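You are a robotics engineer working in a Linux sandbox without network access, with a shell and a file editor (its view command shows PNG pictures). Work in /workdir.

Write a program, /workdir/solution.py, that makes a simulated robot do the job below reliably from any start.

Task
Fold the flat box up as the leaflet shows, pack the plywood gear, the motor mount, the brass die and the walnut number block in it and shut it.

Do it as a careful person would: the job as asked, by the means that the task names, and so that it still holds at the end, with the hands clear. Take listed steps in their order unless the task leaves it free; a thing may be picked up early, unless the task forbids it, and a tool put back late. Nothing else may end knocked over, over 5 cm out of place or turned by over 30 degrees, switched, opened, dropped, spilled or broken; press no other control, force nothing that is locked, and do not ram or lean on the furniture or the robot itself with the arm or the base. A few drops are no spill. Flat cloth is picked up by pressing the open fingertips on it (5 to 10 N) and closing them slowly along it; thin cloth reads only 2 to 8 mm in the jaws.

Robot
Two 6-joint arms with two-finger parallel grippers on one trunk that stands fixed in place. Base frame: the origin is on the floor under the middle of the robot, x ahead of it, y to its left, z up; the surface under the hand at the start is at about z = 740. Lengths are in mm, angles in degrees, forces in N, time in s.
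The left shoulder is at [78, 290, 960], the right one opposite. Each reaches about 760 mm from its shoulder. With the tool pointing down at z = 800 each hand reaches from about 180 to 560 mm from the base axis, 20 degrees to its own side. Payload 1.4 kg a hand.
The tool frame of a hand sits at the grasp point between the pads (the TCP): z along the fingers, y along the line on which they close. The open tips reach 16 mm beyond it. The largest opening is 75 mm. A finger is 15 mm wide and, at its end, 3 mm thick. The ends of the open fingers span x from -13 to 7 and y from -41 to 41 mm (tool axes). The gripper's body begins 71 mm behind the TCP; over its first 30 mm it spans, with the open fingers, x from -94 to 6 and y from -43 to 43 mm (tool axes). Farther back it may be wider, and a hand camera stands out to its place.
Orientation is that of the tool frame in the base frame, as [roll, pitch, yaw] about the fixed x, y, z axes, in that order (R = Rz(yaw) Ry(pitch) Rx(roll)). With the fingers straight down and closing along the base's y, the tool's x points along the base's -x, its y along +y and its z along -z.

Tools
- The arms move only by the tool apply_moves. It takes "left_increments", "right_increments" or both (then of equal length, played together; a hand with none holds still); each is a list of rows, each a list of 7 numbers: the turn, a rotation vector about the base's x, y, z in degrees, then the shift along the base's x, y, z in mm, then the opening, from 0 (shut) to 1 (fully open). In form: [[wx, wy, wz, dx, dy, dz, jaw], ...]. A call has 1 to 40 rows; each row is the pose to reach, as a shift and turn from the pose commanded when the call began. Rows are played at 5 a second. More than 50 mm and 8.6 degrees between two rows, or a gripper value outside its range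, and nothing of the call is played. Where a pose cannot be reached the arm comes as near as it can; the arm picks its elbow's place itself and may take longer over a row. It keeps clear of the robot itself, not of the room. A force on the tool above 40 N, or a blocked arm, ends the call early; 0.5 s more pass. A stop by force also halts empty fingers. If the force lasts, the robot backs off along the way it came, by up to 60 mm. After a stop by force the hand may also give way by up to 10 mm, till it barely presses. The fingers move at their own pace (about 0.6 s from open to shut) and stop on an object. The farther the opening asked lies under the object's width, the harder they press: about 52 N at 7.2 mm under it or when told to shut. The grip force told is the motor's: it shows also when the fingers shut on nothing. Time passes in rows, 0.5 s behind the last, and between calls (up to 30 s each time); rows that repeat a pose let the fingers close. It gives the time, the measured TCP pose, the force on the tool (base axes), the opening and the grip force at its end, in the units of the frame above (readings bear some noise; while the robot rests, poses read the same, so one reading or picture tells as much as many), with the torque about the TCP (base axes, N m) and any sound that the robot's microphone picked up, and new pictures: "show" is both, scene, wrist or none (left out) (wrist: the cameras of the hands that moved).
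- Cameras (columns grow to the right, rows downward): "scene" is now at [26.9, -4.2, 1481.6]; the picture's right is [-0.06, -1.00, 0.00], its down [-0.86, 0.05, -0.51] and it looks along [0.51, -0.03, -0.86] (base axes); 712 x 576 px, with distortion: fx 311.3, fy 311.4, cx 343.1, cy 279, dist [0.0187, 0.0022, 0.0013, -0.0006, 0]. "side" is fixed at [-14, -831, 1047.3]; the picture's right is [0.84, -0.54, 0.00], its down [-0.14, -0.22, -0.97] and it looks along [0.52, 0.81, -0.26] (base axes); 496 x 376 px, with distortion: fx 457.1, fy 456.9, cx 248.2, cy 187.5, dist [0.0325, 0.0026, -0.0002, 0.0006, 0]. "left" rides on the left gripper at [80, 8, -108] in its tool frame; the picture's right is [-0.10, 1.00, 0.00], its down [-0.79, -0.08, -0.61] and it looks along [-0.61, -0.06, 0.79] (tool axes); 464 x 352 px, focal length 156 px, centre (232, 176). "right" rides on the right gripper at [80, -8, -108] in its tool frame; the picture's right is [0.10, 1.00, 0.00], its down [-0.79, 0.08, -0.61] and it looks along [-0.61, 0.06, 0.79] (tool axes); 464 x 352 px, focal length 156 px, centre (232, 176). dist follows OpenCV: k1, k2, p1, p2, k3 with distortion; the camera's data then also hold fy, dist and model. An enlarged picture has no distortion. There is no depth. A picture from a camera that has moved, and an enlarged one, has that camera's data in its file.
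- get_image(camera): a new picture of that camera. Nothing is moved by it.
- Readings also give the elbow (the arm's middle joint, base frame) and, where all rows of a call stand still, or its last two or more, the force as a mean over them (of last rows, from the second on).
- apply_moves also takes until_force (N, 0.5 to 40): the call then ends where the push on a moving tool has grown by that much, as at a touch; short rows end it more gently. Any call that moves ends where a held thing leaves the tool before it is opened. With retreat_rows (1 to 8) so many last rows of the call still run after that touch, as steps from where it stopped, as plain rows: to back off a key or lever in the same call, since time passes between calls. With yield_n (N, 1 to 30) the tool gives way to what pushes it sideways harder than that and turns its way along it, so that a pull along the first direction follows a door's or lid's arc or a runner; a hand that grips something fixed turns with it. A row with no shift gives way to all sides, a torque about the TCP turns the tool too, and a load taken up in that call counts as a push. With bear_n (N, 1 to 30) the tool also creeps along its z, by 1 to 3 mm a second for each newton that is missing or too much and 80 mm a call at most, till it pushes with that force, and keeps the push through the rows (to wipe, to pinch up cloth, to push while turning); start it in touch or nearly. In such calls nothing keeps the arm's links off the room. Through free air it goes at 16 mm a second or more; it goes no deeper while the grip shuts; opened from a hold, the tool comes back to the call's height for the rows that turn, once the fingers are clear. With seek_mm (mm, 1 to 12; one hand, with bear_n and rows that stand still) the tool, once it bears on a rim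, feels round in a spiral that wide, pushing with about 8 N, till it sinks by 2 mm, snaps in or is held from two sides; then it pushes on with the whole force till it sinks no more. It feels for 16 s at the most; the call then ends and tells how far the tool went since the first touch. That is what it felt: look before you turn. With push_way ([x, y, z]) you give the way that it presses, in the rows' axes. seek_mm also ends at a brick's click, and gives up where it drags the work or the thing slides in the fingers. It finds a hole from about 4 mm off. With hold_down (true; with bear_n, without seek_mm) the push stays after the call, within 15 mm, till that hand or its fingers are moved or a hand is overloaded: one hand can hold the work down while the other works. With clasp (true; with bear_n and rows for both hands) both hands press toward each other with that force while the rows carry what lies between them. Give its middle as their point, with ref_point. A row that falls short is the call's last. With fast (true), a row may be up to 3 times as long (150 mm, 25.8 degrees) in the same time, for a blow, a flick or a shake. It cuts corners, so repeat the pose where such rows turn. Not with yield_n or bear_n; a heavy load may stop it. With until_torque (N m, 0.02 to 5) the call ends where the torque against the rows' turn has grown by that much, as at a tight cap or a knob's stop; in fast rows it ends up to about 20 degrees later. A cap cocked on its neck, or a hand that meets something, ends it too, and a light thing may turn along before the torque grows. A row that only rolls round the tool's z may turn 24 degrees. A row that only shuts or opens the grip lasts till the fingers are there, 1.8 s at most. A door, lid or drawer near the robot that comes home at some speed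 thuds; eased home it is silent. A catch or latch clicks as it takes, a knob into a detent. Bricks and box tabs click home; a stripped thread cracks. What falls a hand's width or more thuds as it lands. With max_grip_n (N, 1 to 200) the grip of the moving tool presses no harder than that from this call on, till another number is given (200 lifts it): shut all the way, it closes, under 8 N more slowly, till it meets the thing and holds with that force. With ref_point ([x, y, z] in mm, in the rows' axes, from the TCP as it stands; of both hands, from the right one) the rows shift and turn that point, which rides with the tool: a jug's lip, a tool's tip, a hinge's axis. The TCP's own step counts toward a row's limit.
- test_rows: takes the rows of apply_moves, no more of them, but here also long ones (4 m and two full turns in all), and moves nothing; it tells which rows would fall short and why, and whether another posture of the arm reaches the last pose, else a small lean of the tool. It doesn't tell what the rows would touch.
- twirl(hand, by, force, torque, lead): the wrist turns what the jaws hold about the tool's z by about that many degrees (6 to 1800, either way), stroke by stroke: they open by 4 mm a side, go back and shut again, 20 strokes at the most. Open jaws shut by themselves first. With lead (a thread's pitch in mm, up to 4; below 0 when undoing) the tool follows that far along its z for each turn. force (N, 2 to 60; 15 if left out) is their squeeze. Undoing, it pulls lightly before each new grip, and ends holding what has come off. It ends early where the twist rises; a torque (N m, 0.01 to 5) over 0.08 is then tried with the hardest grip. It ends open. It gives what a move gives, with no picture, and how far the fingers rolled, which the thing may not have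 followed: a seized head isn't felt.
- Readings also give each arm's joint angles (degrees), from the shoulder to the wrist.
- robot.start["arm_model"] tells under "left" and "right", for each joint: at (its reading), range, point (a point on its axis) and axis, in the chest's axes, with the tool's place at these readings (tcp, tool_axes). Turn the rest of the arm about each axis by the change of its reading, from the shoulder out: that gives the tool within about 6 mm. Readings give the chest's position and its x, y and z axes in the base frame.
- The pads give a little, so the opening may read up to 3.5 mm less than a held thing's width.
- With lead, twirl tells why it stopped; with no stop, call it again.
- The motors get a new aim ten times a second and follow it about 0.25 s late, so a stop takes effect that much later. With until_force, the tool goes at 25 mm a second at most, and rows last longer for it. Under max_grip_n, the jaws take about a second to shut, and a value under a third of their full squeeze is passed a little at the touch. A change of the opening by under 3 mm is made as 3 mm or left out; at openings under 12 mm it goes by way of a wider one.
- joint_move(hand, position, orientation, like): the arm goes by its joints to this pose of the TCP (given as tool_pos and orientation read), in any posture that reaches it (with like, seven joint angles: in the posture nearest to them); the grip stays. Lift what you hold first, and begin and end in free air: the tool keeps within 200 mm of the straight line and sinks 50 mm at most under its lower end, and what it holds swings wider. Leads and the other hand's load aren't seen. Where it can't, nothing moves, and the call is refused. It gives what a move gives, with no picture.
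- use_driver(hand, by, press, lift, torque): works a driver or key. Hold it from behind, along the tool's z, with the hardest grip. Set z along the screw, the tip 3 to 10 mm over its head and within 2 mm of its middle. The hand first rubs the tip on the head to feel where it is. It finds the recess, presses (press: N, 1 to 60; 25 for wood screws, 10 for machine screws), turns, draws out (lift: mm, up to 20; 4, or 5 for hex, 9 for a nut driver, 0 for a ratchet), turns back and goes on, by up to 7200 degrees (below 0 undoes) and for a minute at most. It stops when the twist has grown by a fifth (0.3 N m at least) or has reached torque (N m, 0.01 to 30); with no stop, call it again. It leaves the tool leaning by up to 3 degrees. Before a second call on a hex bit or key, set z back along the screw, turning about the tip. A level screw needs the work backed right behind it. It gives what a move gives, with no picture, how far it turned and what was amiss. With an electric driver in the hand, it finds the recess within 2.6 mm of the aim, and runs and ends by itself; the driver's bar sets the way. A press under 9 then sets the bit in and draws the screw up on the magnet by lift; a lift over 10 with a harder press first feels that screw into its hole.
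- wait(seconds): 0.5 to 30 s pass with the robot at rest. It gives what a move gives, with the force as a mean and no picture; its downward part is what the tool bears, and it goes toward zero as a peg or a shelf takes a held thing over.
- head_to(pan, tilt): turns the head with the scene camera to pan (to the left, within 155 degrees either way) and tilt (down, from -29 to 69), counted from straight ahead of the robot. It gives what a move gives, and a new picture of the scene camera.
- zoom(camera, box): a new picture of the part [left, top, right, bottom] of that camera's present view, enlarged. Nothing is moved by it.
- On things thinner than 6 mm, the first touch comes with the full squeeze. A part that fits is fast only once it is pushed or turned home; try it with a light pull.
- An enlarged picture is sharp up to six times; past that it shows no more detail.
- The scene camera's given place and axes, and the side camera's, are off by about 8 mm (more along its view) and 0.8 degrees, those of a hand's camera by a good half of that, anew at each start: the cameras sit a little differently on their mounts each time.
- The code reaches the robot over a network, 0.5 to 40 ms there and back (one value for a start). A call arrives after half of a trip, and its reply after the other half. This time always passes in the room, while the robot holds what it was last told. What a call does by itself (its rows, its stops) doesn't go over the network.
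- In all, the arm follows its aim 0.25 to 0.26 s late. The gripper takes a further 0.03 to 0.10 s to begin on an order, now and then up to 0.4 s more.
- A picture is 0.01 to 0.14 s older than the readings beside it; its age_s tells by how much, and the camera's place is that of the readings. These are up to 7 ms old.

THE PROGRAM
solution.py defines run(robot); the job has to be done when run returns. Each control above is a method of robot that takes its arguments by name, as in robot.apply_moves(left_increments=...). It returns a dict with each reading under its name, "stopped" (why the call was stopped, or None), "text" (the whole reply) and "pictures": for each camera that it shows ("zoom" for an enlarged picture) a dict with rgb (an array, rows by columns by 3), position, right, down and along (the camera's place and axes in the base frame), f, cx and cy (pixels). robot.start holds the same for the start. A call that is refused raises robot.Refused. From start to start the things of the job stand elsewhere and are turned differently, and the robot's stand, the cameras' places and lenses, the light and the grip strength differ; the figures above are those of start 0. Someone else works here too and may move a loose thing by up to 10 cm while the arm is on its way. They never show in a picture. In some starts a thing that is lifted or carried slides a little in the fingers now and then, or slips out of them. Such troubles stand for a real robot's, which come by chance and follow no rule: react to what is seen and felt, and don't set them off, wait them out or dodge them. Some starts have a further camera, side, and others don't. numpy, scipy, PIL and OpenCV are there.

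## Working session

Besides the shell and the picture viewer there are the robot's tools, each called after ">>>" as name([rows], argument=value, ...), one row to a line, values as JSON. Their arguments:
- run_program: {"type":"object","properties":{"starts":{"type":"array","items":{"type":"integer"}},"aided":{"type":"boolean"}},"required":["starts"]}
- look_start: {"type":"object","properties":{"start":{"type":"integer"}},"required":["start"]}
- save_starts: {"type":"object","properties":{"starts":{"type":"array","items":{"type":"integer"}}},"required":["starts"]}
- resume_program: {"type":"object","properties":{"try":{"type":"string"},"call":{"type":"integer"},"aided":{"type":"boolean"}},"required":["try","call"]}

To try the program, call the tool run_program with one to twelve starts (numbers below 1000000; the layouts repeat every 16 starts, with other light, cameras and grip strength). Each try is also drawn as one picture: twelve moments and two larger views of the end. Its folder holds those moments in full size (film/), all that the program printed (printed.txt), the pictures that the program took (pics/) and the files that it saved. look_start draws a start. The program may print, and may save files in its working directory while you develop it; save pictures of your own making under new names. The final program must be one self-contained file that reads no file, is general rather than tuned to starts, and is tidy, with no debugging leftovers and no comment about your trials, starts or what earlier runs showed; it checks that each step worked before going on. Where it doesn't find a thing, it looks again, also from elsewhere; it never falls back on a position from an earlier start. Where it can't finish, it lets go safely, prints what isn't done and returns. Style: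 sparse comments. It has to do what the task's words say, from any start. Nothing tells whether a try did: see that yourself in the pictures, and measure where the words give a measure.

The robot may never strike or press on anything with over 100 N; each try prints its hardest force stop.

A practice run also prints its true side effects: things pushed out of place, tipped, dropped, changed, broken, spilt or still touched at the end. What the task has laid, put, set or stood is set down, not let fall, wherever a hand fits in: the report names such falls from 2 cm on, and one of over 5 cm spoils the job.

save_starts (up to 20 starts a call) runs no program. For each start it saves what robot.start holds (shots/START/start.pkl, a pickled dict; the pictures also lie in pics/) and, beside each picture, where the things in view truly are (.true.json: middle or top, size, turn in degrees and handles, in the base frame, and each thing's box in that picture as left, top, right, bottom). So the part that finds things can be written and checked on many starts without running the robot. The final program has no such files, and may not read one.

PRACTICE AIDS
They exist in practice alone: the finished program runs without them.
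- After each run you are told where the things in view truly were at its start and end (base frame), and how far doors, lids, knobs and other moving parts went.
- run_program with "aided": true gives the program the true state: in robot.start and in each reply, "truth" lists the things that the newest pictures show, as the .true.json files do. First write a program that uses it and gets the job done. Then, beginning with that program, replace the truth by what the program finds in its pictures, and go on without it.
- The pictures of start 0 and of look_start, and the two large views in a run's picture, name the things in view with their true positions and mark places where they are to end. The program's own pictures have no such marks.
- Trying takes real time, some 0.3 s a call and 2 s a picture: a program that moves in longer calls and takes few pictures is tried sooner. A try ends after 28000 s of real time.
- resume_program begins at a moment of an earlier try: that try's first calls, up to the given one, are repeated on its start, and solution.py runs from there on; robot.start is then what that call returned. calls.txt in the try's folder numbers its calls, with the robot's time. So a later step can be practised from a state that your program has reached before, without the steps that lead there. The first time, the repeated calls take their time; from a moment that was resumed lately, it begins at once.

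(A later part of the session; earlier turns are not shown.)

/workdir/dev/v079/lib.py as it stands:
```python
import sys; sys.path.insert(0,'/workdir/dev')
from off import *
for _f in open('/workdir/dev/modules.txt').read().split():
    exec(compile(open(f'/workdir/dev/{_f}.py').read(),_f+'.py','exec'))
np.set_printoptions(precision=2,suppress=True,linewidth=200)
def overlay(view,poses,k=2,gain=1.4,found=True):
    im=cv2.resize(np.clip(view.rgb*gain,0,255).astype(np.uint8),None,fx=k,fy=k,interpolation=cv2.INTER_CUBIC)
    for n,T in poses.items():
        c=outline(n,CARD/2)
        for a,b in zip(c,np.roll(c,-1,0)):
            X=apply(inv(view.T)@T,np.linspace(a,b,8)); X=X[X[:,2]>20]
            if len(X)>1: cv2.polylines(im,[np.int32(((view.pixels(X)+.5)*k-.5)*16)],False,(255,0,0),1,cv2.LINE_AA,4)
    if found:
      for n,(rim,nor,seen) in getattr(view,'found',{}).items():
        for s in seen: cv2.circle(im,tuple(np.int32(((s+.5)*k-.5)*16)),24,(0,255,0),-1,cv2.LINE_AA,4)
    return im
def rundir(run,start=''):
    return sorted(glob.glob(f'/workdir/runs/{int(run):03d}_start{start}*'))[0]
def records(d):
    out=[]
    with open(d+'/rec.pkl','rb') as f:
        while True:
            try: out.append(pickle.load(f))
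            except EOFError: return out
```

View /tmp/a.png

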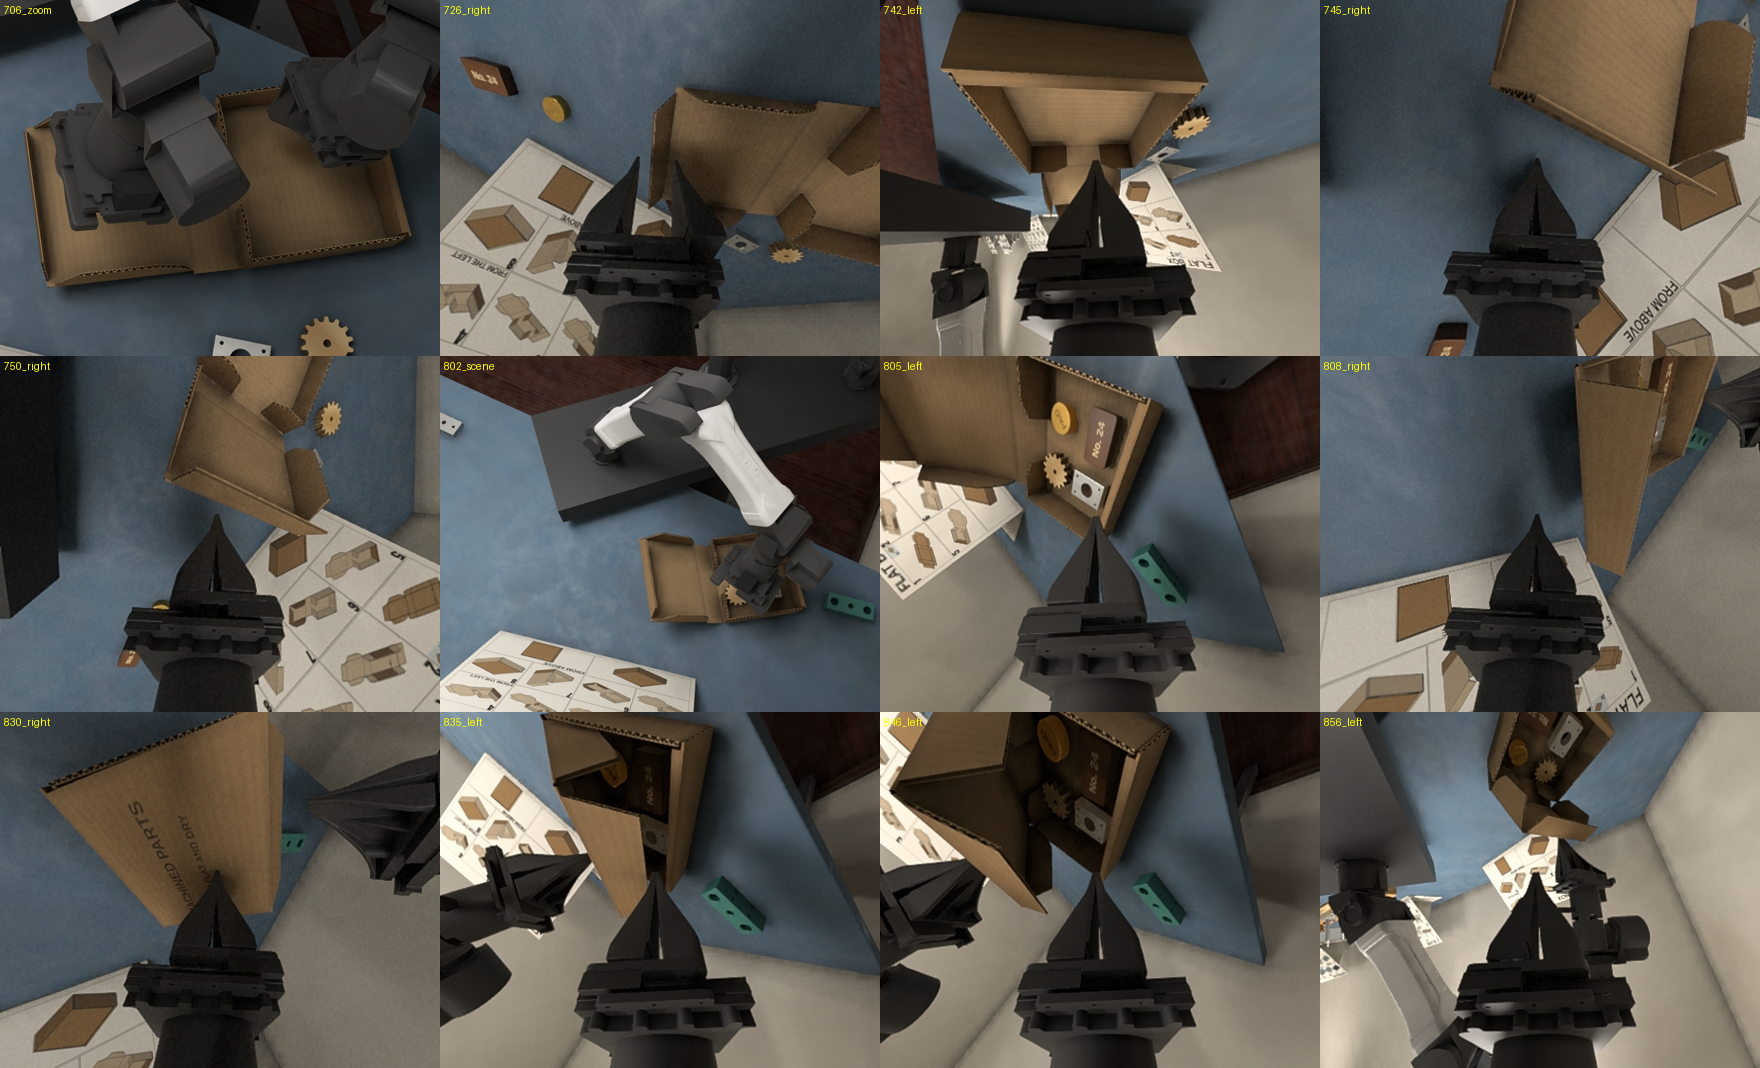

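```bash
cd /workdir/dev; cat plan.py
```

```text
PANEL_BOUNDS = {name: (outline(name, -CARD / 2).min(0), outline(name, CARD / 2).max(0)) for name in PANELS}
PARKS = [vec(a, b, c, d, 90, 0) for a in (-5, -25, -45, -70) for b, c, d in ((5, 95, 65), (-20, 90, 70))]


def table_slack(balls, part=np.s_[:]):
    """Clearance beyond what is needed, in mm, as in the two below."""
    height = balls[..., 2] - RADII[part] - TABLE_Z
    return np.where(IS_TIP[part], 8 * (height + 2.5), np.where(IS_FINGER[part], 4 * height, height - 10)).min(-1)


def box_slack(balls, panels, touched=(), part=np.s_[:], keen=4):
    slack = 99
    for name, T in panels.items():
        gap = block_gap(seen_from(T, balls), *PANEL_BOUNDS[name]) - RADII[part]
        near = 99 if name in touched else keen * (gap - 0.5)
        slack = np.minimum(slack, np.where(IS_FINGER[part], near, gap - 5).min(-1))
    return slack


def card_gap(points, panels):
    return np.min([block_gap(apply(inv(T), points), *PANEL_BOUNDS[name]) for name, T in panels.items()], 0)


def shapes_of(angles, changes):
    """Each panel's poses in the box's frame, for a list of changes to the angles."""
    series = {name: np.array([change.get(name, angles.get(name, 0)) for change in changes]) for name in CREASES}
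    return panel_poses(np.tile(np.eye(4), (len(changes), 1, 1)), series)


class Stroke:
    """Ways of doing one thing with one hand, in the box's frame: tool poses [way, step], and for
    each step the opening, the downward push and the box's shape. Ways that foul the box are dropped."""

    def __init__(self, T, opening, shapes, press=0.0, touched=(), cost=0.0):
        self.opening, self.press = (np.broadcast_to(a, T.shape[1]).astype(float) for a in (opening, press))
        self.shapes = shapes
        balls = hand_balls(T, self.opening)
        slack = np.minimum(table_slack(balls + FLOOR_Z * UP, HAND), box_slack(balls, shapes, touched, HAND)).min(1)
        keep = slack > 0
        self.T, self.slack, self.cost = T[keep], slack[keep], np.broadcast_to(cost, len(T))[keep]


class Way:
    """One of a stroke's ways, by one hand."""

    def __init__(self, stroke, side, index, score, q, balls):
        self.side, self.score, self.q, self.balls = side, score, q, balls
        self.T, self.opening, self.pushes = stroke.T[index], stroke.opening, -np.outer(stroke.press, UP)


class Room:
    """What stands round the box, as blocks (pose, low corner, high corner)."""
    margin = 10

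    def __init__(self):
        self.blocks, self.table = {}, None
        self.doubt, self.chance = 0, np.random.default_rng(5)

    @contextmanager
    def without(self, names):
        blocks = {name: self.blocks.pop(name) for name in names if name in self.blocks}
        yield
        self.blocks.update(blocks)

    def inset(self, points):
        """How far inside the table's edge these points lie."""
        return -block_gap(apply(inv(self.table[0]), points), *self.table[1:])

    def slack(self, balls, touched=()):
        slack = np.minimum(body_gap(balls) - 14, table_slack(balls))
        for name, (T, low, high) in self.blocks.items():
            gap = block_gap(seen_from(T, balls), low, high) - RADII
            near = 99 if name in touched else 2 * (gap - 3)
            slack = np.minimum(slack, np.where(IS_FINGER, near, gap - self.margin).min(-1))
        return slack

    def gap(self, points, but=()):
        """How far these points are from the trunk and from what stands round the box."""
        gaps = [block_gap(apply(inv(T), points), low, high) for name, (T, low, high) in self.blocks.items() if name not in but]
        return np.min(gaps + [block_gap(points, *TRUNK)], 0)

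    def ways(self, stroke, box, sides=tuple(SIGN), tried=30, touched=()):
        """A stroke's possible ways with the box at this pose, the best first; with doubt, less surely so."""
        found = []
        for side in sides:
            q = many_ik(side, box @ stroke.T)
            room = 2 * (joint_room(q).min(1) - 5)
            room[np.abs(np.diff(q, axis=1)).max((1, 2), initial=0) > 100] = -1
            slack = np.minimum(room, stroke.slack)
            bonus = 0.1 * np.minimum(room, 40) - stroke.cost - np.maximum(80 - q[..., 2].min(1), 0) / 8
            bonus += self.chance.uniform(-1.5, 1.5, len(q)) * self.doubt
            order = np.argsort(-np.minimum(slack, 12) - bonus)
            order = order[slack[order] > 0]
            if len(order) > tried:
                order = order[np.r_[np.arange(tried // 3), np.linspace(tried // 3, len(order) - 1, tried - tried // 3).astype(int)]]
            balls = arm_balls(side, q[order], stroke.opening)
            slack = np.minimum(slack[order], self.slack(balls, touched).min(1))
            order, balls, slack = order[slack > 0], balls[slack > 0], slack[slack > 0]
            slack = np.minimum(slack, box_slack(seen_from(box, balls[..., ~HAND, :]), stroke.shapes, (), ~HAND).min(1))
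            if stroke.press.any():
                driven = q[order] + deflection(side, q[order], -np.outer(stroke.press, UP))
                slack = np.minimum(slack, body_gap(arm_balls(side, driven, stroke.opening)).min(1) - 12)
                slack = np.minimum(slack, 2 * (joint_room(driven).min(1) - 3))
                slack = np.minimum(slack, self.inset(balls[:, stroke.press > 0][:, :, IS_TIP]).max(2).min(1) - 4)
            found += [Way(stroke, side, i, min(s, 12) + bonus[i], q[i], b) for i, s, b in zip(order, slack, balls) if s > 0]
        return sorted(found, key=lambda way: -way.score)

    def pair(self, ways, hold, box):
        """The best of these ways together with a way of holding by the other hand, and their score."""
        holds, best = self.ways(hold, box, sorted({OTHER[way.side] for way in ways}), 60), None
        for way in ways:
            others = [h for h in holds if h.side != way.side]
            if not others or best and way.score + others[0].score < best[0]:
                continue
            raised, pressed = np.array([h.balls[[0, -1], None] for h in others]).swapaxes(0, 1)
            gaps = np.minimum(arms_gap(pressed, way.balls[::2]).min(1) - 24, arms_gap(raised, way.balls[[-3, -1]]).min(1) - 18)
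            for other, gap in zip(others, gaps):
                score = way.score + other.score + min(gap - 25, 0) / 2
                if gap > 0 and (not best or score > best[0]):
                    best = score, way, other
        return best

    def route(self, side, start, goal, opening, other, boxes, loaded, berth):
        """Joint angles to pass through on a free way from start to goal, or None."""
        def slack(q):
            balls = arm_balls(side, q, opening)
            spare = np.minimum(self.slack(balls), box_slack(balls, boxes, keen=0.7)) - 9
            spare = np.minimum(spare, np.minimum(arms_gap(balls, other), body_gap(balls)) - 18 - berth)
            spare = np.minimum(spare, 2 * (balls[..., IS_TIP, 2].min(-1) - TABLE_Z - 25))
            if loaded:
                load = balls[..., IS_TIP, :].mean(-2) + 10 * UP
                spare = np.minimum(spare, np.minimum(self.gap(load), card_gap(load, boxes)) - 42)
            return np.minimum(spare, 4 * (joint_room(q) - 3))

        ends = np.minimum(slack(np.array([start, goal])) - 3, 0)

        def free(a, b):
            q = np.linspace(a, b, int(np.abs(b - a).max() / 2) + 2)
            floors = [least + 2 * np.maximum(np.abs(q - end).max(1) - 9, 0) for end, least in zip((start, goal), ends)]
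            return (slack(q) >= np.minimum(np.minimum(*floors), 0)).all()

        if free(start, goal):
            return [goal]
        rng = np.random.default_rng(0)
        raised = [many_ik(side, lifted(fk(side, q), (0, 0, z))) for q in (start, goal) for z in (40, 90)]
        around = [end + rng.normal(0, 1, (25, 6)) * (12, 12, 15, 20, 15, 20) for end in (start, goal, (start + goal) / 2)]
        stops = np.concatenate([raised, PARKS, *around])
        stops = stops[slack(stops) > 4]
        length = lambda a, b: np.abs((a - b) * (1.3, 1.3, 1, 0.7, 0.6, 0.4)).max()
        stops = sorted(stops, key=lambda q: length(start, q) + length(q, goal))[:40]
        firsts, lasts = [], []
        for q in stops:
            first, last = free(start, q), free(q, goal)
            if first and last:
                return [q, goal]
            firsts += [q] * int(first)
            lasts += [q] * int(last)
        for a, b in sorted(((a, b) for a in firsts for b in lasts), key=lambda ab: length(start, ab[0]) + length(*ab) + length(ab[1], goal))[:80]:
            if free(a, b):
                return [a, b, goal]


def leanings(most, count, seed=0):
    """Orientations with the fingers within so many degrees of straight down, and their tilts."""
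    rng = np.random.default_rng(seed)
    tilt, toward, yaw = most * rng.random(count) ** 0.7, rng.uniform(0, 360, count), rng.uniform(0, 360, count)
    return turns(2, toward) @ turns(1, tilt) @ turns(2, yaw - toward) @ DOWN, tilt


def hover(T, height=78):
    return lifted(T, np.maximum(height - T[..., 2, 3] - 16 * T[..., 2, 2], 30)[..., None] * UP)


class Mover(Rig):
    """Brings the hands to where they work, round whatever is in the way."""

    def __init__(self, robot):
        super().__init__(robot)
        self.room = Room()

    def balls(self, side):
        arm = self.arms[side]
        return arm_balls(side, many_ik(side, arm.aimed()), 75 * arm.jaw)

    def try_go(self, side, goal, opening):
        """Goes to these joint angles by a free way; by a wider one if the robot balks at it."""
        arm = self.arms[side]
        if not arm.in_step and not self.carried:
            self.settle(side)
        for berth in (0, 25):
            start = many_ik(side, arm.aimed())
            widest = max(opening, 75 * arm.jaw, arm.width)
            stops = self.room.route(side, start, goal, widest, self.balls(OTHER[side]), self.belief.panels(), self.carried, berth)
            if stops is None:
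                return False
            path = []
            for a, b in zip([start] + stops, stops):
                n = int(np.abs((b - a) * (1.2, 1.2, 1, 0.8, 0.8, 0.7)).max() / 5.5) + 1
                path += [fk(side, q) for q in np.linspace(a, b, n + 1)[1:]]
            with suppress(Shortfall):
                self.play({side: path + path[-1:]}, {side: opening / 75}, free=True)
                return True
        return False

    def park(self, side, clear_of=None, parks=PARKS):
        for q in parks:
            balls = arm_balls(side, q, 75)
            spare = min(self.room.slack(balls), box_slack(balls, self.belief.panels()))
            if spare > 15 and (clear_of is None or arms_gap(balls, clear_of).min() > 35):
                if self.try_go(side, q, 75 * self.arms[side].jaw):
                    return True
        return False

    def make_room(self, way):
        if arms_gap(self.balls(OTHER[way.side]), way.balls).min() < 30:
            if not self.park(OTHER[way.side], way.balls) and not (self.park(way.side) and self.park(OTHER[way.side], way.balls)):
                raise Mishap('the arms are in each other\'s way')

    def go(self, way, step=0, opening=None, alone=True):
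        """Brings a hand to a pose of its way; if it works alone, the other arm may have to give way."""
        move = lambda: self.try_go(way.side, way.q[step], way.opening[step] if opening is None else opening)
        if not (move() or alone and self.park(OTHER[way.side], way.balls) and move() or self.park(way.side) and move()):
            raise Mishap('there is no free way for the %s hand' % way.side)

    def follow(self, side, T, opening=None, pushes=None, mm=14.0, **options):
        """Passes through these poses from where the hand is, in short rows."""
        arm = self.arms[side]
        T = np.reshape(T, (-1, 4, 4))
        opening = np.broadcast_to(75 * arm.jaw if opening is None else opening, len(T))
        pushes = np.broadcast_to(np.zeros(3) if pushes is None else pushes, (len(T), 3))
        path, jaws, forces, last = [], [], [], (arm.aimed(), 75 * arm.jaw, arm.push)
        for step in zip(T, opening, pushes):
            part = line(last[0], step[0], mm, 7, (step[1] - last[1]) / 9 * last[2].any())
            path += part
            jaws += list(np.linspace(last[1], step[1], len(part) + 1)[1:] / 75)
            forces += list(np.linspace(last[2], step[2], len(part) + 1)[1:])
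            last = step
        self.play({side: path}, {side: jaws}, {side: forces}, **options)

    def force(self, side, goal, opening, limit, lag, tries=4, upward=True):
        """Goes to a pose against a load, leaning harder while the hand falls behind. Gives by how much it still does."""
        for _ in range(tries):
            self.follow(side, goal, opening, mm=10)
            behind = self.arms[side].insist(goal, limit, upward)
            if behind < lag:
                break
        return behind

    def withdraw(self):
        """Lets go and lifts whichever hand is down at the work. A part that is still held is set down first."""
        for side, arm in self.arms.items():
            arm.load, arm.most_lean = np.zeros(6), Arm.most_lean
            for turn in range(4):
                if self.carried and self.carried[0] == side and arm.width > 20:
                    with suppress(Mishap):
                        self.set_down(side, turn)
        self.carried = None
        for side in 2 * list(SIGN):
            with suppress(Mishap):
                self.let_go(side)

    def set_down(self, side, turn):
        """Takes a part back to where it lay, or in the last turn lowers it where it is."""
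        T, (above, down) = self.arms[side].tool(), self.carried[1]
        if turn == 3:
            down = lifted(T, (down[2, 3] - T[2, 3]) * UP)
        over = [lifted(T, max(above[2, 3] - T[2, 3], 0) * UP), above] * bool(np.hypot(*(T - down)[:2, 3]) > 15)
        self.follow(side, over + [down, down], 0, mm=10)
        self.carried = None

    def let_go(self, side):
        arm = self.arms[side]
        T = arm.tool()
        if apply(T, TIP)[2] < TABLE_Z + 70:
            self.play({side: [T] * 3}, {side: min(arm.width + 14, 75) / 75 * (arm.width > 1)}, max_grip_n=200)
            self.follow(side, [lifted(T, -12 * T[:3, 2]), hover(lifted(T, -16 * T[:3, 2]), FLOOR_Z + 95)])

    def leave(self):
        self.withdraw()
        for side in SIGN:
            try:
                self.park(side)
            except Mishap:
                self.withdraw()
```

```bash
cd /workdir/dev; grep -n -E "lift|back'|flap|shut|MISHAP" ../runs/086_start89/log.txt | tail -40 | cut -c1-220; for d in ../runs/086_start*; do echo $d $(grep -c "('shut', 'lid')" $d/log.txt) $(grep -c "'sweep', 'back')" $d/log.txt) $(grep -c "'lift', 'back')" $d/log.txt) $(grep -c "'flap')" $d/log.txt); done
```

```text
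25:    MISHAP the brass die is not in the jaws ['transfer']
41:    MISHAP stopped in row 15 (right hand): the arm was blocked (hand on something outside); the commanded pose is now the measured one ['prise', 'play', 'send', 'send']
71:    MISHAP a pose is out of reach ['roll', 'follow', 'play', 'send', 'send']
74:[376 t737 w1506] s375 ('prise', 'flap') right 14 14
75:    m381 g0 box 351,-198,75 e-0,-6,-1.3 | flap 25/26
76:[384 t752 w1525] s383 ('prise', 'flap') right 13 13
77:    m389 g0 box 350,-201,75 e-0,-6,-1.3 | flap 49/49
78:[392 t764 w1542] s391 ('bend', 'flap') right 14 14
79:    m397 g0 box 345,-208,75 e-0,-5,-0.7 | flap 84/84
95:    MISHAP stopped in row 2 (right hand): the force on the tool passed its limit at 40 N (the readings are from after the stop); the commanded pose is now the me ['prise', 'play', 'send', 'send']
96:    m451 g1 box 401,-101,80 e2,-8,-1.0 | front 89/90 top 76/79 flap 93/84!
98:    m462 g1 box 401,-99,81 e2,-8,-1.2 | flap 86/84 w+ 28/27 w- 93/92
100:    m472 g0 box 398,-99,81 e2,-9,-1.5 | flap 97/84! w+ 49/48
102:    m480 g0 box 399,-99,81 e1,-9,-1.5 | flap 97/83! s+ 91/90 w+ 73/71
104:    m488 g0 box 395,-99,80 e0,-9,-0.9 | flap 97/83! w+ 86/86
106:    m496 g0 box 393,-98,80 e2,-8,-1.2 | flap 99/83! w+ 92/91
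107:[499 t1015 w1938] s498 ('lift', 'back') right 10 25
108:    m509 g0 box 393,-98,80 e2,-7,-0.8 | back 12/14 lid 3/-1! flap 80/79 w+ 93/91
109:[512 t1044 w2000] s511 ('sweep', 'back') right 3 15
114:    MISHAP the box is not as it was ['sweep', 'pin', 'arrive']
115:    m522 g0 box 393,-100,80 e2,-8,-0.9 | front 90/90 back 5/14! lid -2/-3 flap 25/23 s- 89/89
116:[525 t1067 w2052] s524 ('prise', 'flap') right 11 11
117:    m530 g0 box 393,-99,80 e1,-7,-0.8 | top 75/79! back 7/14! flap 41/40
118:[533 t1085 w2078] s532 ('bend', 'flap') right 11 7
119:    m538 g0 box 395,-93,81 e1,-7,-0.9 | back 8/14! flap 71/71
120:[541 t1106 w2120] s540 ('lift', 'back') right 11 27
121:    m550 g0 box 396,-96,81 e2,-7,-1.0 | back 16/18 lid 3/-1 flap 66/67
122:[553 t1132 w2175] s552 ('sweep', 'back') right 6 16
141:[615 t1264 w2413] s614 ('shut', 'lid') right 13 27
142:    m641 g0 box 393,-99,82 e1,-7,-0.6 | back 87/90 lid 93/92 flap 31/88! w+ 68/91! s- 91/90 w- 84/92!
144:end 1330.7 {'s+': 90, 'front': 90, 'fe+': 90, 'top': 79, 'back': 88, 'inner': 100, 'be+': 90, 's-': 90, 'fe-': 90, 'be-': 89, 'flap': 88, 'lid': 92, 'w+': 91, 'w-': 92}
../runs/086_start106 1 1 1 3
../runs/086_start80 1 3 2 3
../runs/086_start81 1 1 3 3
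../runs/086_start83 0 1 2 3
../runs/086_start85 1 1 2 3
../runs/086_start87 1 1 2 3
../runs/086_start89 1 2 2 5
../runs/086_start90 1 1 2 3
../runs/086_start91 1 1 2 3
../runs/086_start92 1 1 2 3
../runs/086_start94 1 1 2 3
../runs/086_start95 1 1 1 3
```

```bash
cd /workdir/dev; cat olib.py; cat calls.py; python3 calls.py 086_start89 499 523 q | cut -c1-200 | head -60; for s in 80 81 85 87; do grep -A1 -E "'back'\)" ../runs/086_start$s/log.txt | cut -c1-140; echo; done
```

```text
from lib import *
import os
os.chdir('/tmp')
exec(open('/workdir/dev/hooks.py').read()); exec(open('/workdir/dev/dev.py').read())
def load(d,call):
    d=glob.glob(f'/workdir/runs/{d}*')[0]
    w=_unstate(pickle.load(open(f'{d}/state_{call}.pkl','rb')),{}); w.views=[]
    return w
def picmap(d):
    recs=records(d)
    calls=[r[1] for r in recs if r[0]=='call' and r[2] in ('get_image','zoom')]
    pics=[p for p in sorted(glob.glob(d+'/pics/*.png'),key=lambda p:int(p.split('/')[-1].split('_')[0])) if not p.split('/')[-1].startswith('000')]
    return dict(zip(calls,pics[-len(calls):])),{r[1]:r for r in recs if r[0]=='view'}
def getview(w,maps,call):
    r=maps[1][call]; v=View(loadpic(maps[0][call]),w.gains[r[2]]); v.name,v.q,v.lag,v.call=r[2],r[3],r[4],call
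    v.T=w.belief.camera(v,w.belief[v.name]); v.truth=r[5:7]
    return v
def shots(d,state,calls,k=1.5,path='/tmp/a.png',cols=3):
    w=load(d,state); maps=picmap(glob.glob(f'/workdir/runs/{d}*')[0]); ims=[]
    for c in calls:
        v=getview(w,maps,c); im=overlay(v,w.belief.panels(),k=k*464/v.size[0],found=False); cv2.putText(im,str(c),(4,18),0,0.6,(255,255,0),2); ims.append(im)
    montage(ims,min(cols,len(ims)),path)
from olib import *
def show(d,a,b,tipframe=True):
    d=glob.glob(f'/workdir/runs/{d}*')[0]
    states=sorted(int(re.findall(r'(\d+).pkl',f)[0]) for f in glob.glob(d+'/state_*.pkl'))
    w=load(d.split('/')[-1],min([s for s in states if s>=b] or states[-1:]))
    box=None
    for r in records(d):
        if r[0]=='view' and r[1]<=b and r[6] is not None: box=r[6]
        if r[0]!='call' or not a<=r[1]<=b: continue
        _,n,name,k,rep,before=r
        if name!='apply_moves': 
            if name not in('get_image','zoom'): print(n,name)
            continue
        for side in SIGN:
            rows=k.get(side+'_increments')
            if not rows: continue
            q=np.delete(np.array(rep[side+'_joint angles']),2)
            last=np.array(rows[-1]); C=pose(rot(last[:3])@before[side][:3,:3],before[side][:3,3]+last[3:6])
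            lag=q-ik(side,C)[0]
            T=inv(box_pose(*box))@true_tool(side,w.belief[side],q,lag)
            wd=rep[side+'_gripper_width']
            tips=apply(T,[(0,wd/2,16),(0,-wd/2,16)])
            print(n,side[0],len(rows),'w%.0f/%.0f'%(wd,75*last[6]),'g%.0f'%rep[side+'_grip_force'],np.round(tips if wd>3 else tips[0]).astype(int).tolist(),'z',np.round(T[:3,2],2),'F',np.round(rep[side+'_contact_force']).astype(int),'lag',np.round(lag).astype(int),*(['q',np.round(q).astype(int)] if 'q' in sys.argv else []), (rep['stopped'] or '')[:30])
if __name__=='__main__': show(sys.argv[1],int(sys.argv[2]),int(sys.argv[3]))
500 joint_move
501 l 15 w0/0 g36 [-46, 44, 86] z [-0.4 -0.2 -0.9] F [-2  3  0] lag [ 0 -1  2  1  1 -1] q [48 43 80 35 78 46] 
503 l 11 w0/0 g36 [-43, 47, -1] z [-0.4 -0.1 -0.9] F [ 0  2 23] lag [ 0 -8 -4 -4 -6  1] q [48 52 86 20 77 46] 
504 r 21 w34/34 g0 [[-265, 2, 74], [-298, 3, 79]] z [-0.2 -0.2 -1. ] F [-3  1  0] lag [ 1 -1  1  1 -1 -1] q [ -7  12 126  29 100   4] 
506 r 19 w2/0 g53 [-190, 1, 183] z [-0.6 -0.2 -0.8] F [-3 -4 -3] lag [ 0 -1  1 -1 -2 -1] q [ 22  20  96  71 125  33] 
507 wait
508 r 9 w34/34 g0 [[-221, -4, 158], [-252, -3, 171]] z [-0.4 -0.2 -0.9] F [ 1 -1 -1] lag [-1  2  1 -2 -1 -1] q [ 10  10 109  55 116  19] 
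509 l 11 w0/0 g35 [-47, 38, 93] z [-0.4 -0.2 -0.9] F [ 0  1 -2] lag [-1  2  1 -1 -1  0] q [48 43 79 35 77 47] 
513 l 13 w0/0 g36 [18, -9, 90] z [-0.5 -0.1 -0.8] F [ 3 -4  0] lag [ 0  2 -1  1  1  1] q [ 42  39  86  29  68 -38] 
515 l 11 w0/0 g36 [22, -5, 1] z [-0.5 -0.1 -0.8] F [-2  4 26] lag [ 0 -8 -4 -4 -3  0] q [ 42  48  92  15  68 -39] 
516 r 14 w0/0 g40 [-313, 28, 4] z [ 0.5 -0.1 -0.9] F [0 1 5] lag [ 0 -2  0  2 -1 -1] q [-44  37 122  30  63  38] 
519 l 4 w0/0 g36 [20, -7, 5] z [-0.6 -0.1 -0.8] F [-2  3  8] lag [ 0 -1 -1 -1  0  1] q [ 41  48  92  15  66 -40] 
520 l 7 w0/0 g36 [24, -2, 98] z [-0.6 -0.1 -0.8] F [-1  0 -2] lag [ 1  2  1 -1  0  1] q [ 41  37  88  30  66 -41] 
521 r 3 w0/0 g40 [-312, 31, 6] z [ 0.5 -0.1 -0.9] F [ 1 -1 -1] lag [ 0  1  0  0  1 -1] q [-44  37 122  30  63  39] 
522 r 7 w0/0 g40 [-322, 30, 95] z [ 0.5 -0.1 -0.9] F [ 0  0 -2] lag [ 0  1  1 -1 -1  1] q [-45  23 117  49  63  37] 
[444 t898 w1573] s443 ('lift', 'back') right 8 22
    m453 g0 box 382,-6,90 e-5,1,0.8 | back 16/15 lid -1/12! flap 72/72 w+ 96/92 w- 100/93!
[456 t926 w1625] s455 ('lift', 'back') right 7 23
    m465 g0 box 382,-7,90 e-5,1,0.7 | lid 5/10! flap 66/68 be+ 94/90
[468 t950 w1676] no way for [('sweep', 'back')]
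[468 t950 w1676] relocate ('sweep', 'back')
    places 5s [(34, 2), (33, 2), (31, 2), (29, 2)]
--
[477 t972 w1714] s476 ('sweep', 'back') right 1 11
    m486 g0 box 376,-19,73 e-5,2,0.4 | top 76/82! back 40/20! lid 2/0 flap 68/68 w- 96/93

[393 t787 w1389] s392 ('lift', 'back') right 9 23
    m402 g0 box 372,-69,80 e-7,-5,-0.1 | top 74/80! back 14/14 lid 1/12! flap 75/74 w- 99/94!
[405 t816 w1436] s404 ('lift', 'back') right 6 19
    m414 g0 box 371,-69,80 e-7,-4,-0.4 | top 74/80! back 20/19 lid -1/9! flap 71/69 w- 97/94
[417 t842 w1472] s416 ('lift', 'back') right 8 24
    m426 g0 box 372,-71,80 e-7,-5,-0.5 | top 74/80! back 23/24 lid 1/8! flap 68/67
[429 t868 w1515] s428 ('sweep', 'back') right 0 10
    m438 g0 box 372,-71,80 e-7,-5,-0.4 | top 74/80! back 39/24! lid 4/0

[394 t810 w1507] s393 ('lift', 'back') right 5 20
    m404 g0 box 373,-16,78 e-3,-7,-1.6 | back 14/15 lid -0/12! flap 74/73 w- 96/94
[407 t837 w1553] s406 ('lift', 'back') right 0 16
    m416 g0 box 373,-18,78 e-3,-7,-0.8 | back 19/20 lid -0/10! flap 68/68
[419 t861 w1594] s418 ('sweep', 'back') right -1 13
    m428 g0 box 373,-18,78 e-3,-7,-0.9 | back 39/20! lid 3/0

[535 t1014 w2238] s534 ('lift', 'back') right 10 25
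    m545 g0 box 391,-81,80 e1,-2,0.4 | back 12/15 lid 2/-1 flap 79/78 w+ 96/94 w- 93/91
[548 t1043 w2292] s547 ('lift', 'back') right 7 22
    m557 g0 box 391,-82,81 e1,-2,0.5 | back 20/20 lid -0/-1 flap 71/70
[560 t1068 w2348] s559 ('sweep', 'back') right 5 17
    m569 g0 box 391,-82,81 e1,-2,0.7 | back 40/90! lid 2/0
```

```bash
cd /workdir/dev; cat kin.py; cat shape.py
```

```text
import re
from collections import Counter
from contextlib import contextmanager, suppress
from itertools import product, takewhile

import numpy as np
import cv2
from scipy.spatial.transform import Rotation
from scipy import ndimage

SIGN = {'left': -1.0, 'right': 1.0}
Q_LOW = np.array([-148.0, -88.0, 2.0, -88.0, 2.0, -118.0])
Q_HIGH = np.array([173.0, 118.0, 175.0, 88.0, 178.0, 118.0])
UPPER, FORE, FORE_BEND, WRIST = 264.0, 252.24, 13.76, 74.0
TCP_IN_WRIST = np.array([44.0, 0.0, 166.3])
UP = np.array([0.0, 0.0, 1.0])


def vec(*a):
    return np.array(a, float)


def unit(v):
    v = np.asarray(v, float)
    return v / np.linalg.norm(v)


def rx(a):
    c, s = np.cos(np.radians(a)), np.sin(np.radians(a))
    return np.array([[1, 0, 0], [0, c, -s], [0, s, c]])


def ry(a):
    c, s = np.cos(np.radians(a)), np.sin(np.radians(a))
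    return np.array([[c, 0, s], [0, 1, 0], [-s, 0, c]])


def rz(a):
    c, s = np.cos(np.radians(a)), np.sin(np.radians(a))
    return np.array([[c, -s, 0], [s, c, 0], [0, 0, 1]])


def rot(v):
    return cv2.Rodrigues(np.radians(np.asarray(v, float)))[0]


def rotvec(R):
    return np.degrees(Rotation.from_matrix(R).as_rotvec())


def pose(R=np.eye(3), p=(0, 0, 0)):
    T = np.eye(4)
    T[:3, :3] = R
    T[:3, 3] = p
    return T


def inv(T):
    return pose(T[:3, :3].T, -T[:3, :3].T @ T[:3, 3])


def apply(T, p):
    return np.asarray(p, float) @ T[:3, :3].T + T[:3, 3]


def arm_root(side):
    return vec(60.0, -300.0 * SIGN[side], 960.0)


def chain(side, q):
    """Shoulder, elbow, wrist pitch joint, wrist centre and the tool's pose."""
    s = SIGN[side]
    Z = rz(s * q[0])
    shoulder = arm_root(side) + 20 * Z[:, 0]
    elbow = shoulder + UPPER * (Z @ ry(q[1]))[:, 2]
    pitch = elbow + FORE * (Z @ ry(q[1] + q[2] - FORE_BEND))[:, 2]
    A = Z @ ry(q[1] + q[2] + q[3])
    wrist = pitch + WRIST * A[:, 2]
    R = A @ rx(s * (q[4] - 90)) @ rz(s * q[5])
    return shoulder, elbow, pitch, wrist, pose(R, wrist + R @ TCP_IN_WRIST)


def fk(side, q):
    return chain(side, q)[4]


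def ik(side, T):
    """Joint angles, and how far the nearest joint is from its end (below 0: out of reach)."""
    s = SIGN[side]
    w = T[:3, 3] - T[:3, :3] @ TCP_IN_WRIST - arm_root(side)
    phi = np.degrees(np.arctan2(w[1], w[0]))
    M = rz(-phi) @ T[:3, :3]
    a = np.arctan2(M[0, 2], M[2, 2]) % (2 * np.pi)
    c = -np.degrees(np.arcsin(np.clip(M[1, 2], -1, 1)))
    d = np.degrees(np.arctan2(M[1, 0], M[1, 1]))
    r, h = np.hypot(w[0], w[1]) - 20 - WRIST * np.sin(a), w[2] - WRIST * np.cos(a)
    span = np.hypot(r, h)
    bend = np.arccos(np.clip((span ** 2 - UPPER ** 2 - FORE ** 2) / (2 * UPPER * FORE), -1, 1))
    q2 = np.degrees(np.arctan2(r, h) - np.arctan2(FORE * np.sin(bend), UPPER + FORE * np.cos(bend)))
    q3 = np.degrees(bend) + FORE_BEND
    q = vec(s * phi, q2, q3, np.degrees(a) - q2 - q3, 90 + s * c, s * d)
    return q, min((q - Q_LOW).min(), (Q_HIGH - q).min(), UPPER + FORE - span)


TRUNK, NECK = (vec(-80, -430, 790), vec(160, 430, 850)), (vec(-90, -40, 850), vec(-5, 40, 1600))
ARM_BASE = vec(5, 245, 850), vec(115, 355, 1010)
TIP = vec(0, 0, 16)
DOWN = ry(180)
STIFFNESS = vec(1.15, 1.3, 1.25, 0.25, 0.22, 0.18)
# Balls (x, y, z, radius) in the tool's frame; a finger's y counts from its pad.
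FINGER_BALLS = np.array([
    (3.5, 1, 13.5, 2.5), (-3, 1, 13.5, 2.5), (2, 2, 3, 4), (-13, 2, 1, 4), (1, 3, -12, 5), (-14, 3, -12, 5),
    (-28, 3, -13, 5), (-1, 6, -28, 8), (-22, 6, -28, 8), (-44, 5, -28, 7), (-3, 12, -49, 12), (-28, 12, -49, 12),
    (-52, 10, -47, 11), (-72, 8, -47, 9), (-90, 8, -51, 8)], float)
BODY_BALLS = np.array([(x, y, -76, 16) for x in (-6, -44, -82) for y in (-32, 0, 32)]
                      + [(-44, 0, z, 33) for z in (-105, -135, -165)]
                      + [(x, 0, -121, 10) for x in (5, 25, 45, 65)] + [(88, 0, -118, 27)], float)
RADII = np.r_[FINGER_BALLS[:, 3], FINGER_BALLS[:, 3], BODY_BALLS[:, 3], 35, 35, 40, 45, 40, 38, 38, 38, 52, 40, 40]
IS_FINGER = np.arange(len(RADII)) < 2 * len(FINGER_BALLS)
IS_TIP = IS_FINGER & (RADII < 4.5)
HAND = np.arange(len(RADII)) < 2 * len(FINGER_BALLS) + len(BODY_BALLS)
SHUT_FINGERS = np.array([(x, s * np.interp(d, (0, 28, 72), (2.7, 5, 23) if x > 0 else (2.7, 5, 14)), -d)
                         for d in np.arange(0, 56, 2.0) for x in (6, -5 - d) for s in (-1, 1)])


def turns(axis, degrees):
    a = np.radians(np.asarray(degrees, float))
    R = np.zeros(a.shape + (3, 3))
    i, j = (axis + 1) % 3, (axis + 2) % 3
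    R[..., axis, axis], R[..., i, i], R[..., j, j], R[..., j, i], R[..., i, j] = 1, np.cos(a), np.cos(a), np.sin(a), -np.sin(a)
    return R


def poses_of(R, p):
    T = np.zeros(np.broadcast_shapes(R.shape[:-2], np.shape(p)[:-1]) + (4, 4))
    T[..., :3, :3], T[..., :3, 3], T[..., 3, 3] = R, p, 1
    return T


def tip_poses(R, tip):
    """Tool poses with these orientations whose fingertips lie at these points."""
    return poses_of(R, tip - R @ TIP)


def lifted(T, d):
    T = np.array(T)
    T[..., :3, 3] += d
    return T


def many_ik(side, T):
    """Like ik, for an array of poses."""
    s, R = SIGN[side], T[..., :3, :3]
    w = T[..., :3, 3] - R @ TCP_IN_WRIST - arm_root(side)
    phi = np.degrees(np.arctan2(w[..., 1], w[..., 0]))
    M = turns(2, -phi) @ R
    a = np.arctan2(M[..., 0, 2], M[..., 2, 2]) % (2 * np.pi)
    c = -np.degrees(np.arcsin(np.clip(M[..., 1, 2], -1, 1)))
    d = np.degrees(np.arctan2(M[..., 1, 0], M[..., 1, 1]))
    r, h = np.hypot(w[..., 0], w[..., 1]) - 20 - WRIST * np.sin(a), w[..., 2] - WRIST * np.cos(a)
    bend = np.arccos(np.clip((r * r + h * h - UPPER ** 2 - FORE ** 2) / (2 * UPPER * FORE), -1, 1))
    q2 = np.degrees(np.arctan2(r, h) - np.arctan2(FORE * np.sin(bend), UPPER + FORE * np.cos(bend)))
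    q3 = np.degrees(bend) + FORE_BEND
    return np.stack([s * phi, q2, q3, np.degrees(a) - q2 - q3, 90 + s * c, s * d], -1)


def joint_room(q):
    """Degrees to the nearest end of a joint's range, or to a stretched elbow."""
    return np.minimum(np.minimum(q - Q_LOW, Q_HIGH - q).min(-1), (q[..., 2] - 18) / 2)


def links(side, q):
    """Each joint's place and the axes of the link behind it, for an array of joint angles."""
    s = SIGN[side]
    Z = turns(2, s * q[..., 0])
    shoulder = arm_root(side) + 20 * Z[..., 0]
    elbow = shoulder + UPPER * (Z @ turns(1, q[..., 1]))[..., 2]
    F = Z @ turns(1, q[..., 1] + q[..., 2])
    pitch = elbow + 245 * F[..., 2] - 60 * F[..., 0]
    A = Z @ turns(1, q[..., 1] + q[..., 2] + q[..., 3])
    R = A @ turns(0, s * (q[..., 4] - 90)) @ turns(2, s * q[..., 5])
    return shoulder, elbow, pitch, pitch + WRIST * A[..., 2], F, A, R


def compliance(side, q):
    """Degrees that each soft joint gives for a force (N) and a torque (N m) at the fingertips."""
    shoulder, elbow, pitch, wrist, _, A, R = links(side, q)
    tip, s = wrist + R @ (TCP_IN_WRIST + TIP), SIGN[side]
    joints = [(arm_root(side), s * UP + 0 * tip), (shoulder, A[..., 1]), (elbow, A[..., 1]), (pitch, A[..., 1]),
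              (wrist, s * A[..., 0]), (wrist, s * R[..., 2])]
    return np.stack([np.concatenate([np.cross(axis, tip - p) / 1000, axis], -1) for p, axis in joints], -2) / STIFFNESS[:, None]


def deflection(side, q, force):
    return (compliance(side, q)[..., :3] @ force[..., None])[..., 0]


def hand_balls(T, opening):
    """Centres of the balls that stand for a hand."""
    finger = FINGER_BALLS[:, :3]
    local = np.r_[finger, finger * (1, -1, 1), BODY_BALLS[:, :3]]
    spread = np.outer(np.r_[np.ones(len(finger)), -np.ones(len(finger)), np.zeros(len(BODY_BALLS))], (0, 0.5, 0))
    return T[..., None, :3, 3] + (local + np.asarray(opening, float)[..., None, None] * spread) @ np.swapaxes(T[..., :3, :3], -1, -2)


def arm_balls(side, q, opening):
    shoulder, elbow, pitch, wrist, F, A, R = links(side, q)
    hand = hand_balls(tip_poses(R, wrist + R @ (TCP_IN_WRIST + TIP)), opening)
    rest = [wrist - 48 * A[..., 0], wrist - 70 * A[..., 0], (wrist + pitch) / 2 - 30 * A[..., 0]]
    rest += [pitch - k * F[..., 2] for k in (0, 45, 90, 135, 180)]
    rest += [elbow - 25 * F[..., 0], 0.7 * elbow + 0.3 * shoulder, 0.4 * elbow + 0.6 * shoulder]
    return np.concatenate([hand, np.stack(rest, -2)], -2)


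def block_gap(points, low, high):
    d = np.maximum(low - points, points - high)
    out = np.maximum(d, 0)
    return np.sqrt(np.einsum('...i,...i', out, out)) + np.minimum(np.maximum(np.maximum(d[..., 0], d[..., 1]), d[..., 2]), 0)


def seen_from(T, points):
    return (points - T[..., None, :3, 3]) @ T[..., :3, :3]


def body_gap(balls):
    """How far an arm is from the robot's fixed parts, and its hand from its own upper arm."""
    fixed = np.minimum(block_gap(balls, *TRUNK), block_gap(balls, *NECK)) - RADII
    bases = block_gap(np.abs(balls[..., :-3, :]), *ARM_BASE) - RADII[:-3]
    bulky = HAND & ~IS_FINGER
    upper = np.linalg.norm(balls[..., bulky, None, :] - balls[..., None, -3:, :], axis=-1) - RADII[bulky, None] - RADII[-3:]
    return np.minimum(np.minimum(fixed.min(-1), bases.min(-1)), upper.min((-1, -2)))


def arms_gap(a, b):
    square = (a * a).sum(-1)[..., :, None] + (b * b).sum(-1)[..., None, :] - 2 * a @ np.swapaxes(b, -1, -2)
    return (np.sqrt(np.maximum(square, 0)) - RADII - RADII[:, None]).min((-1, -2))
```

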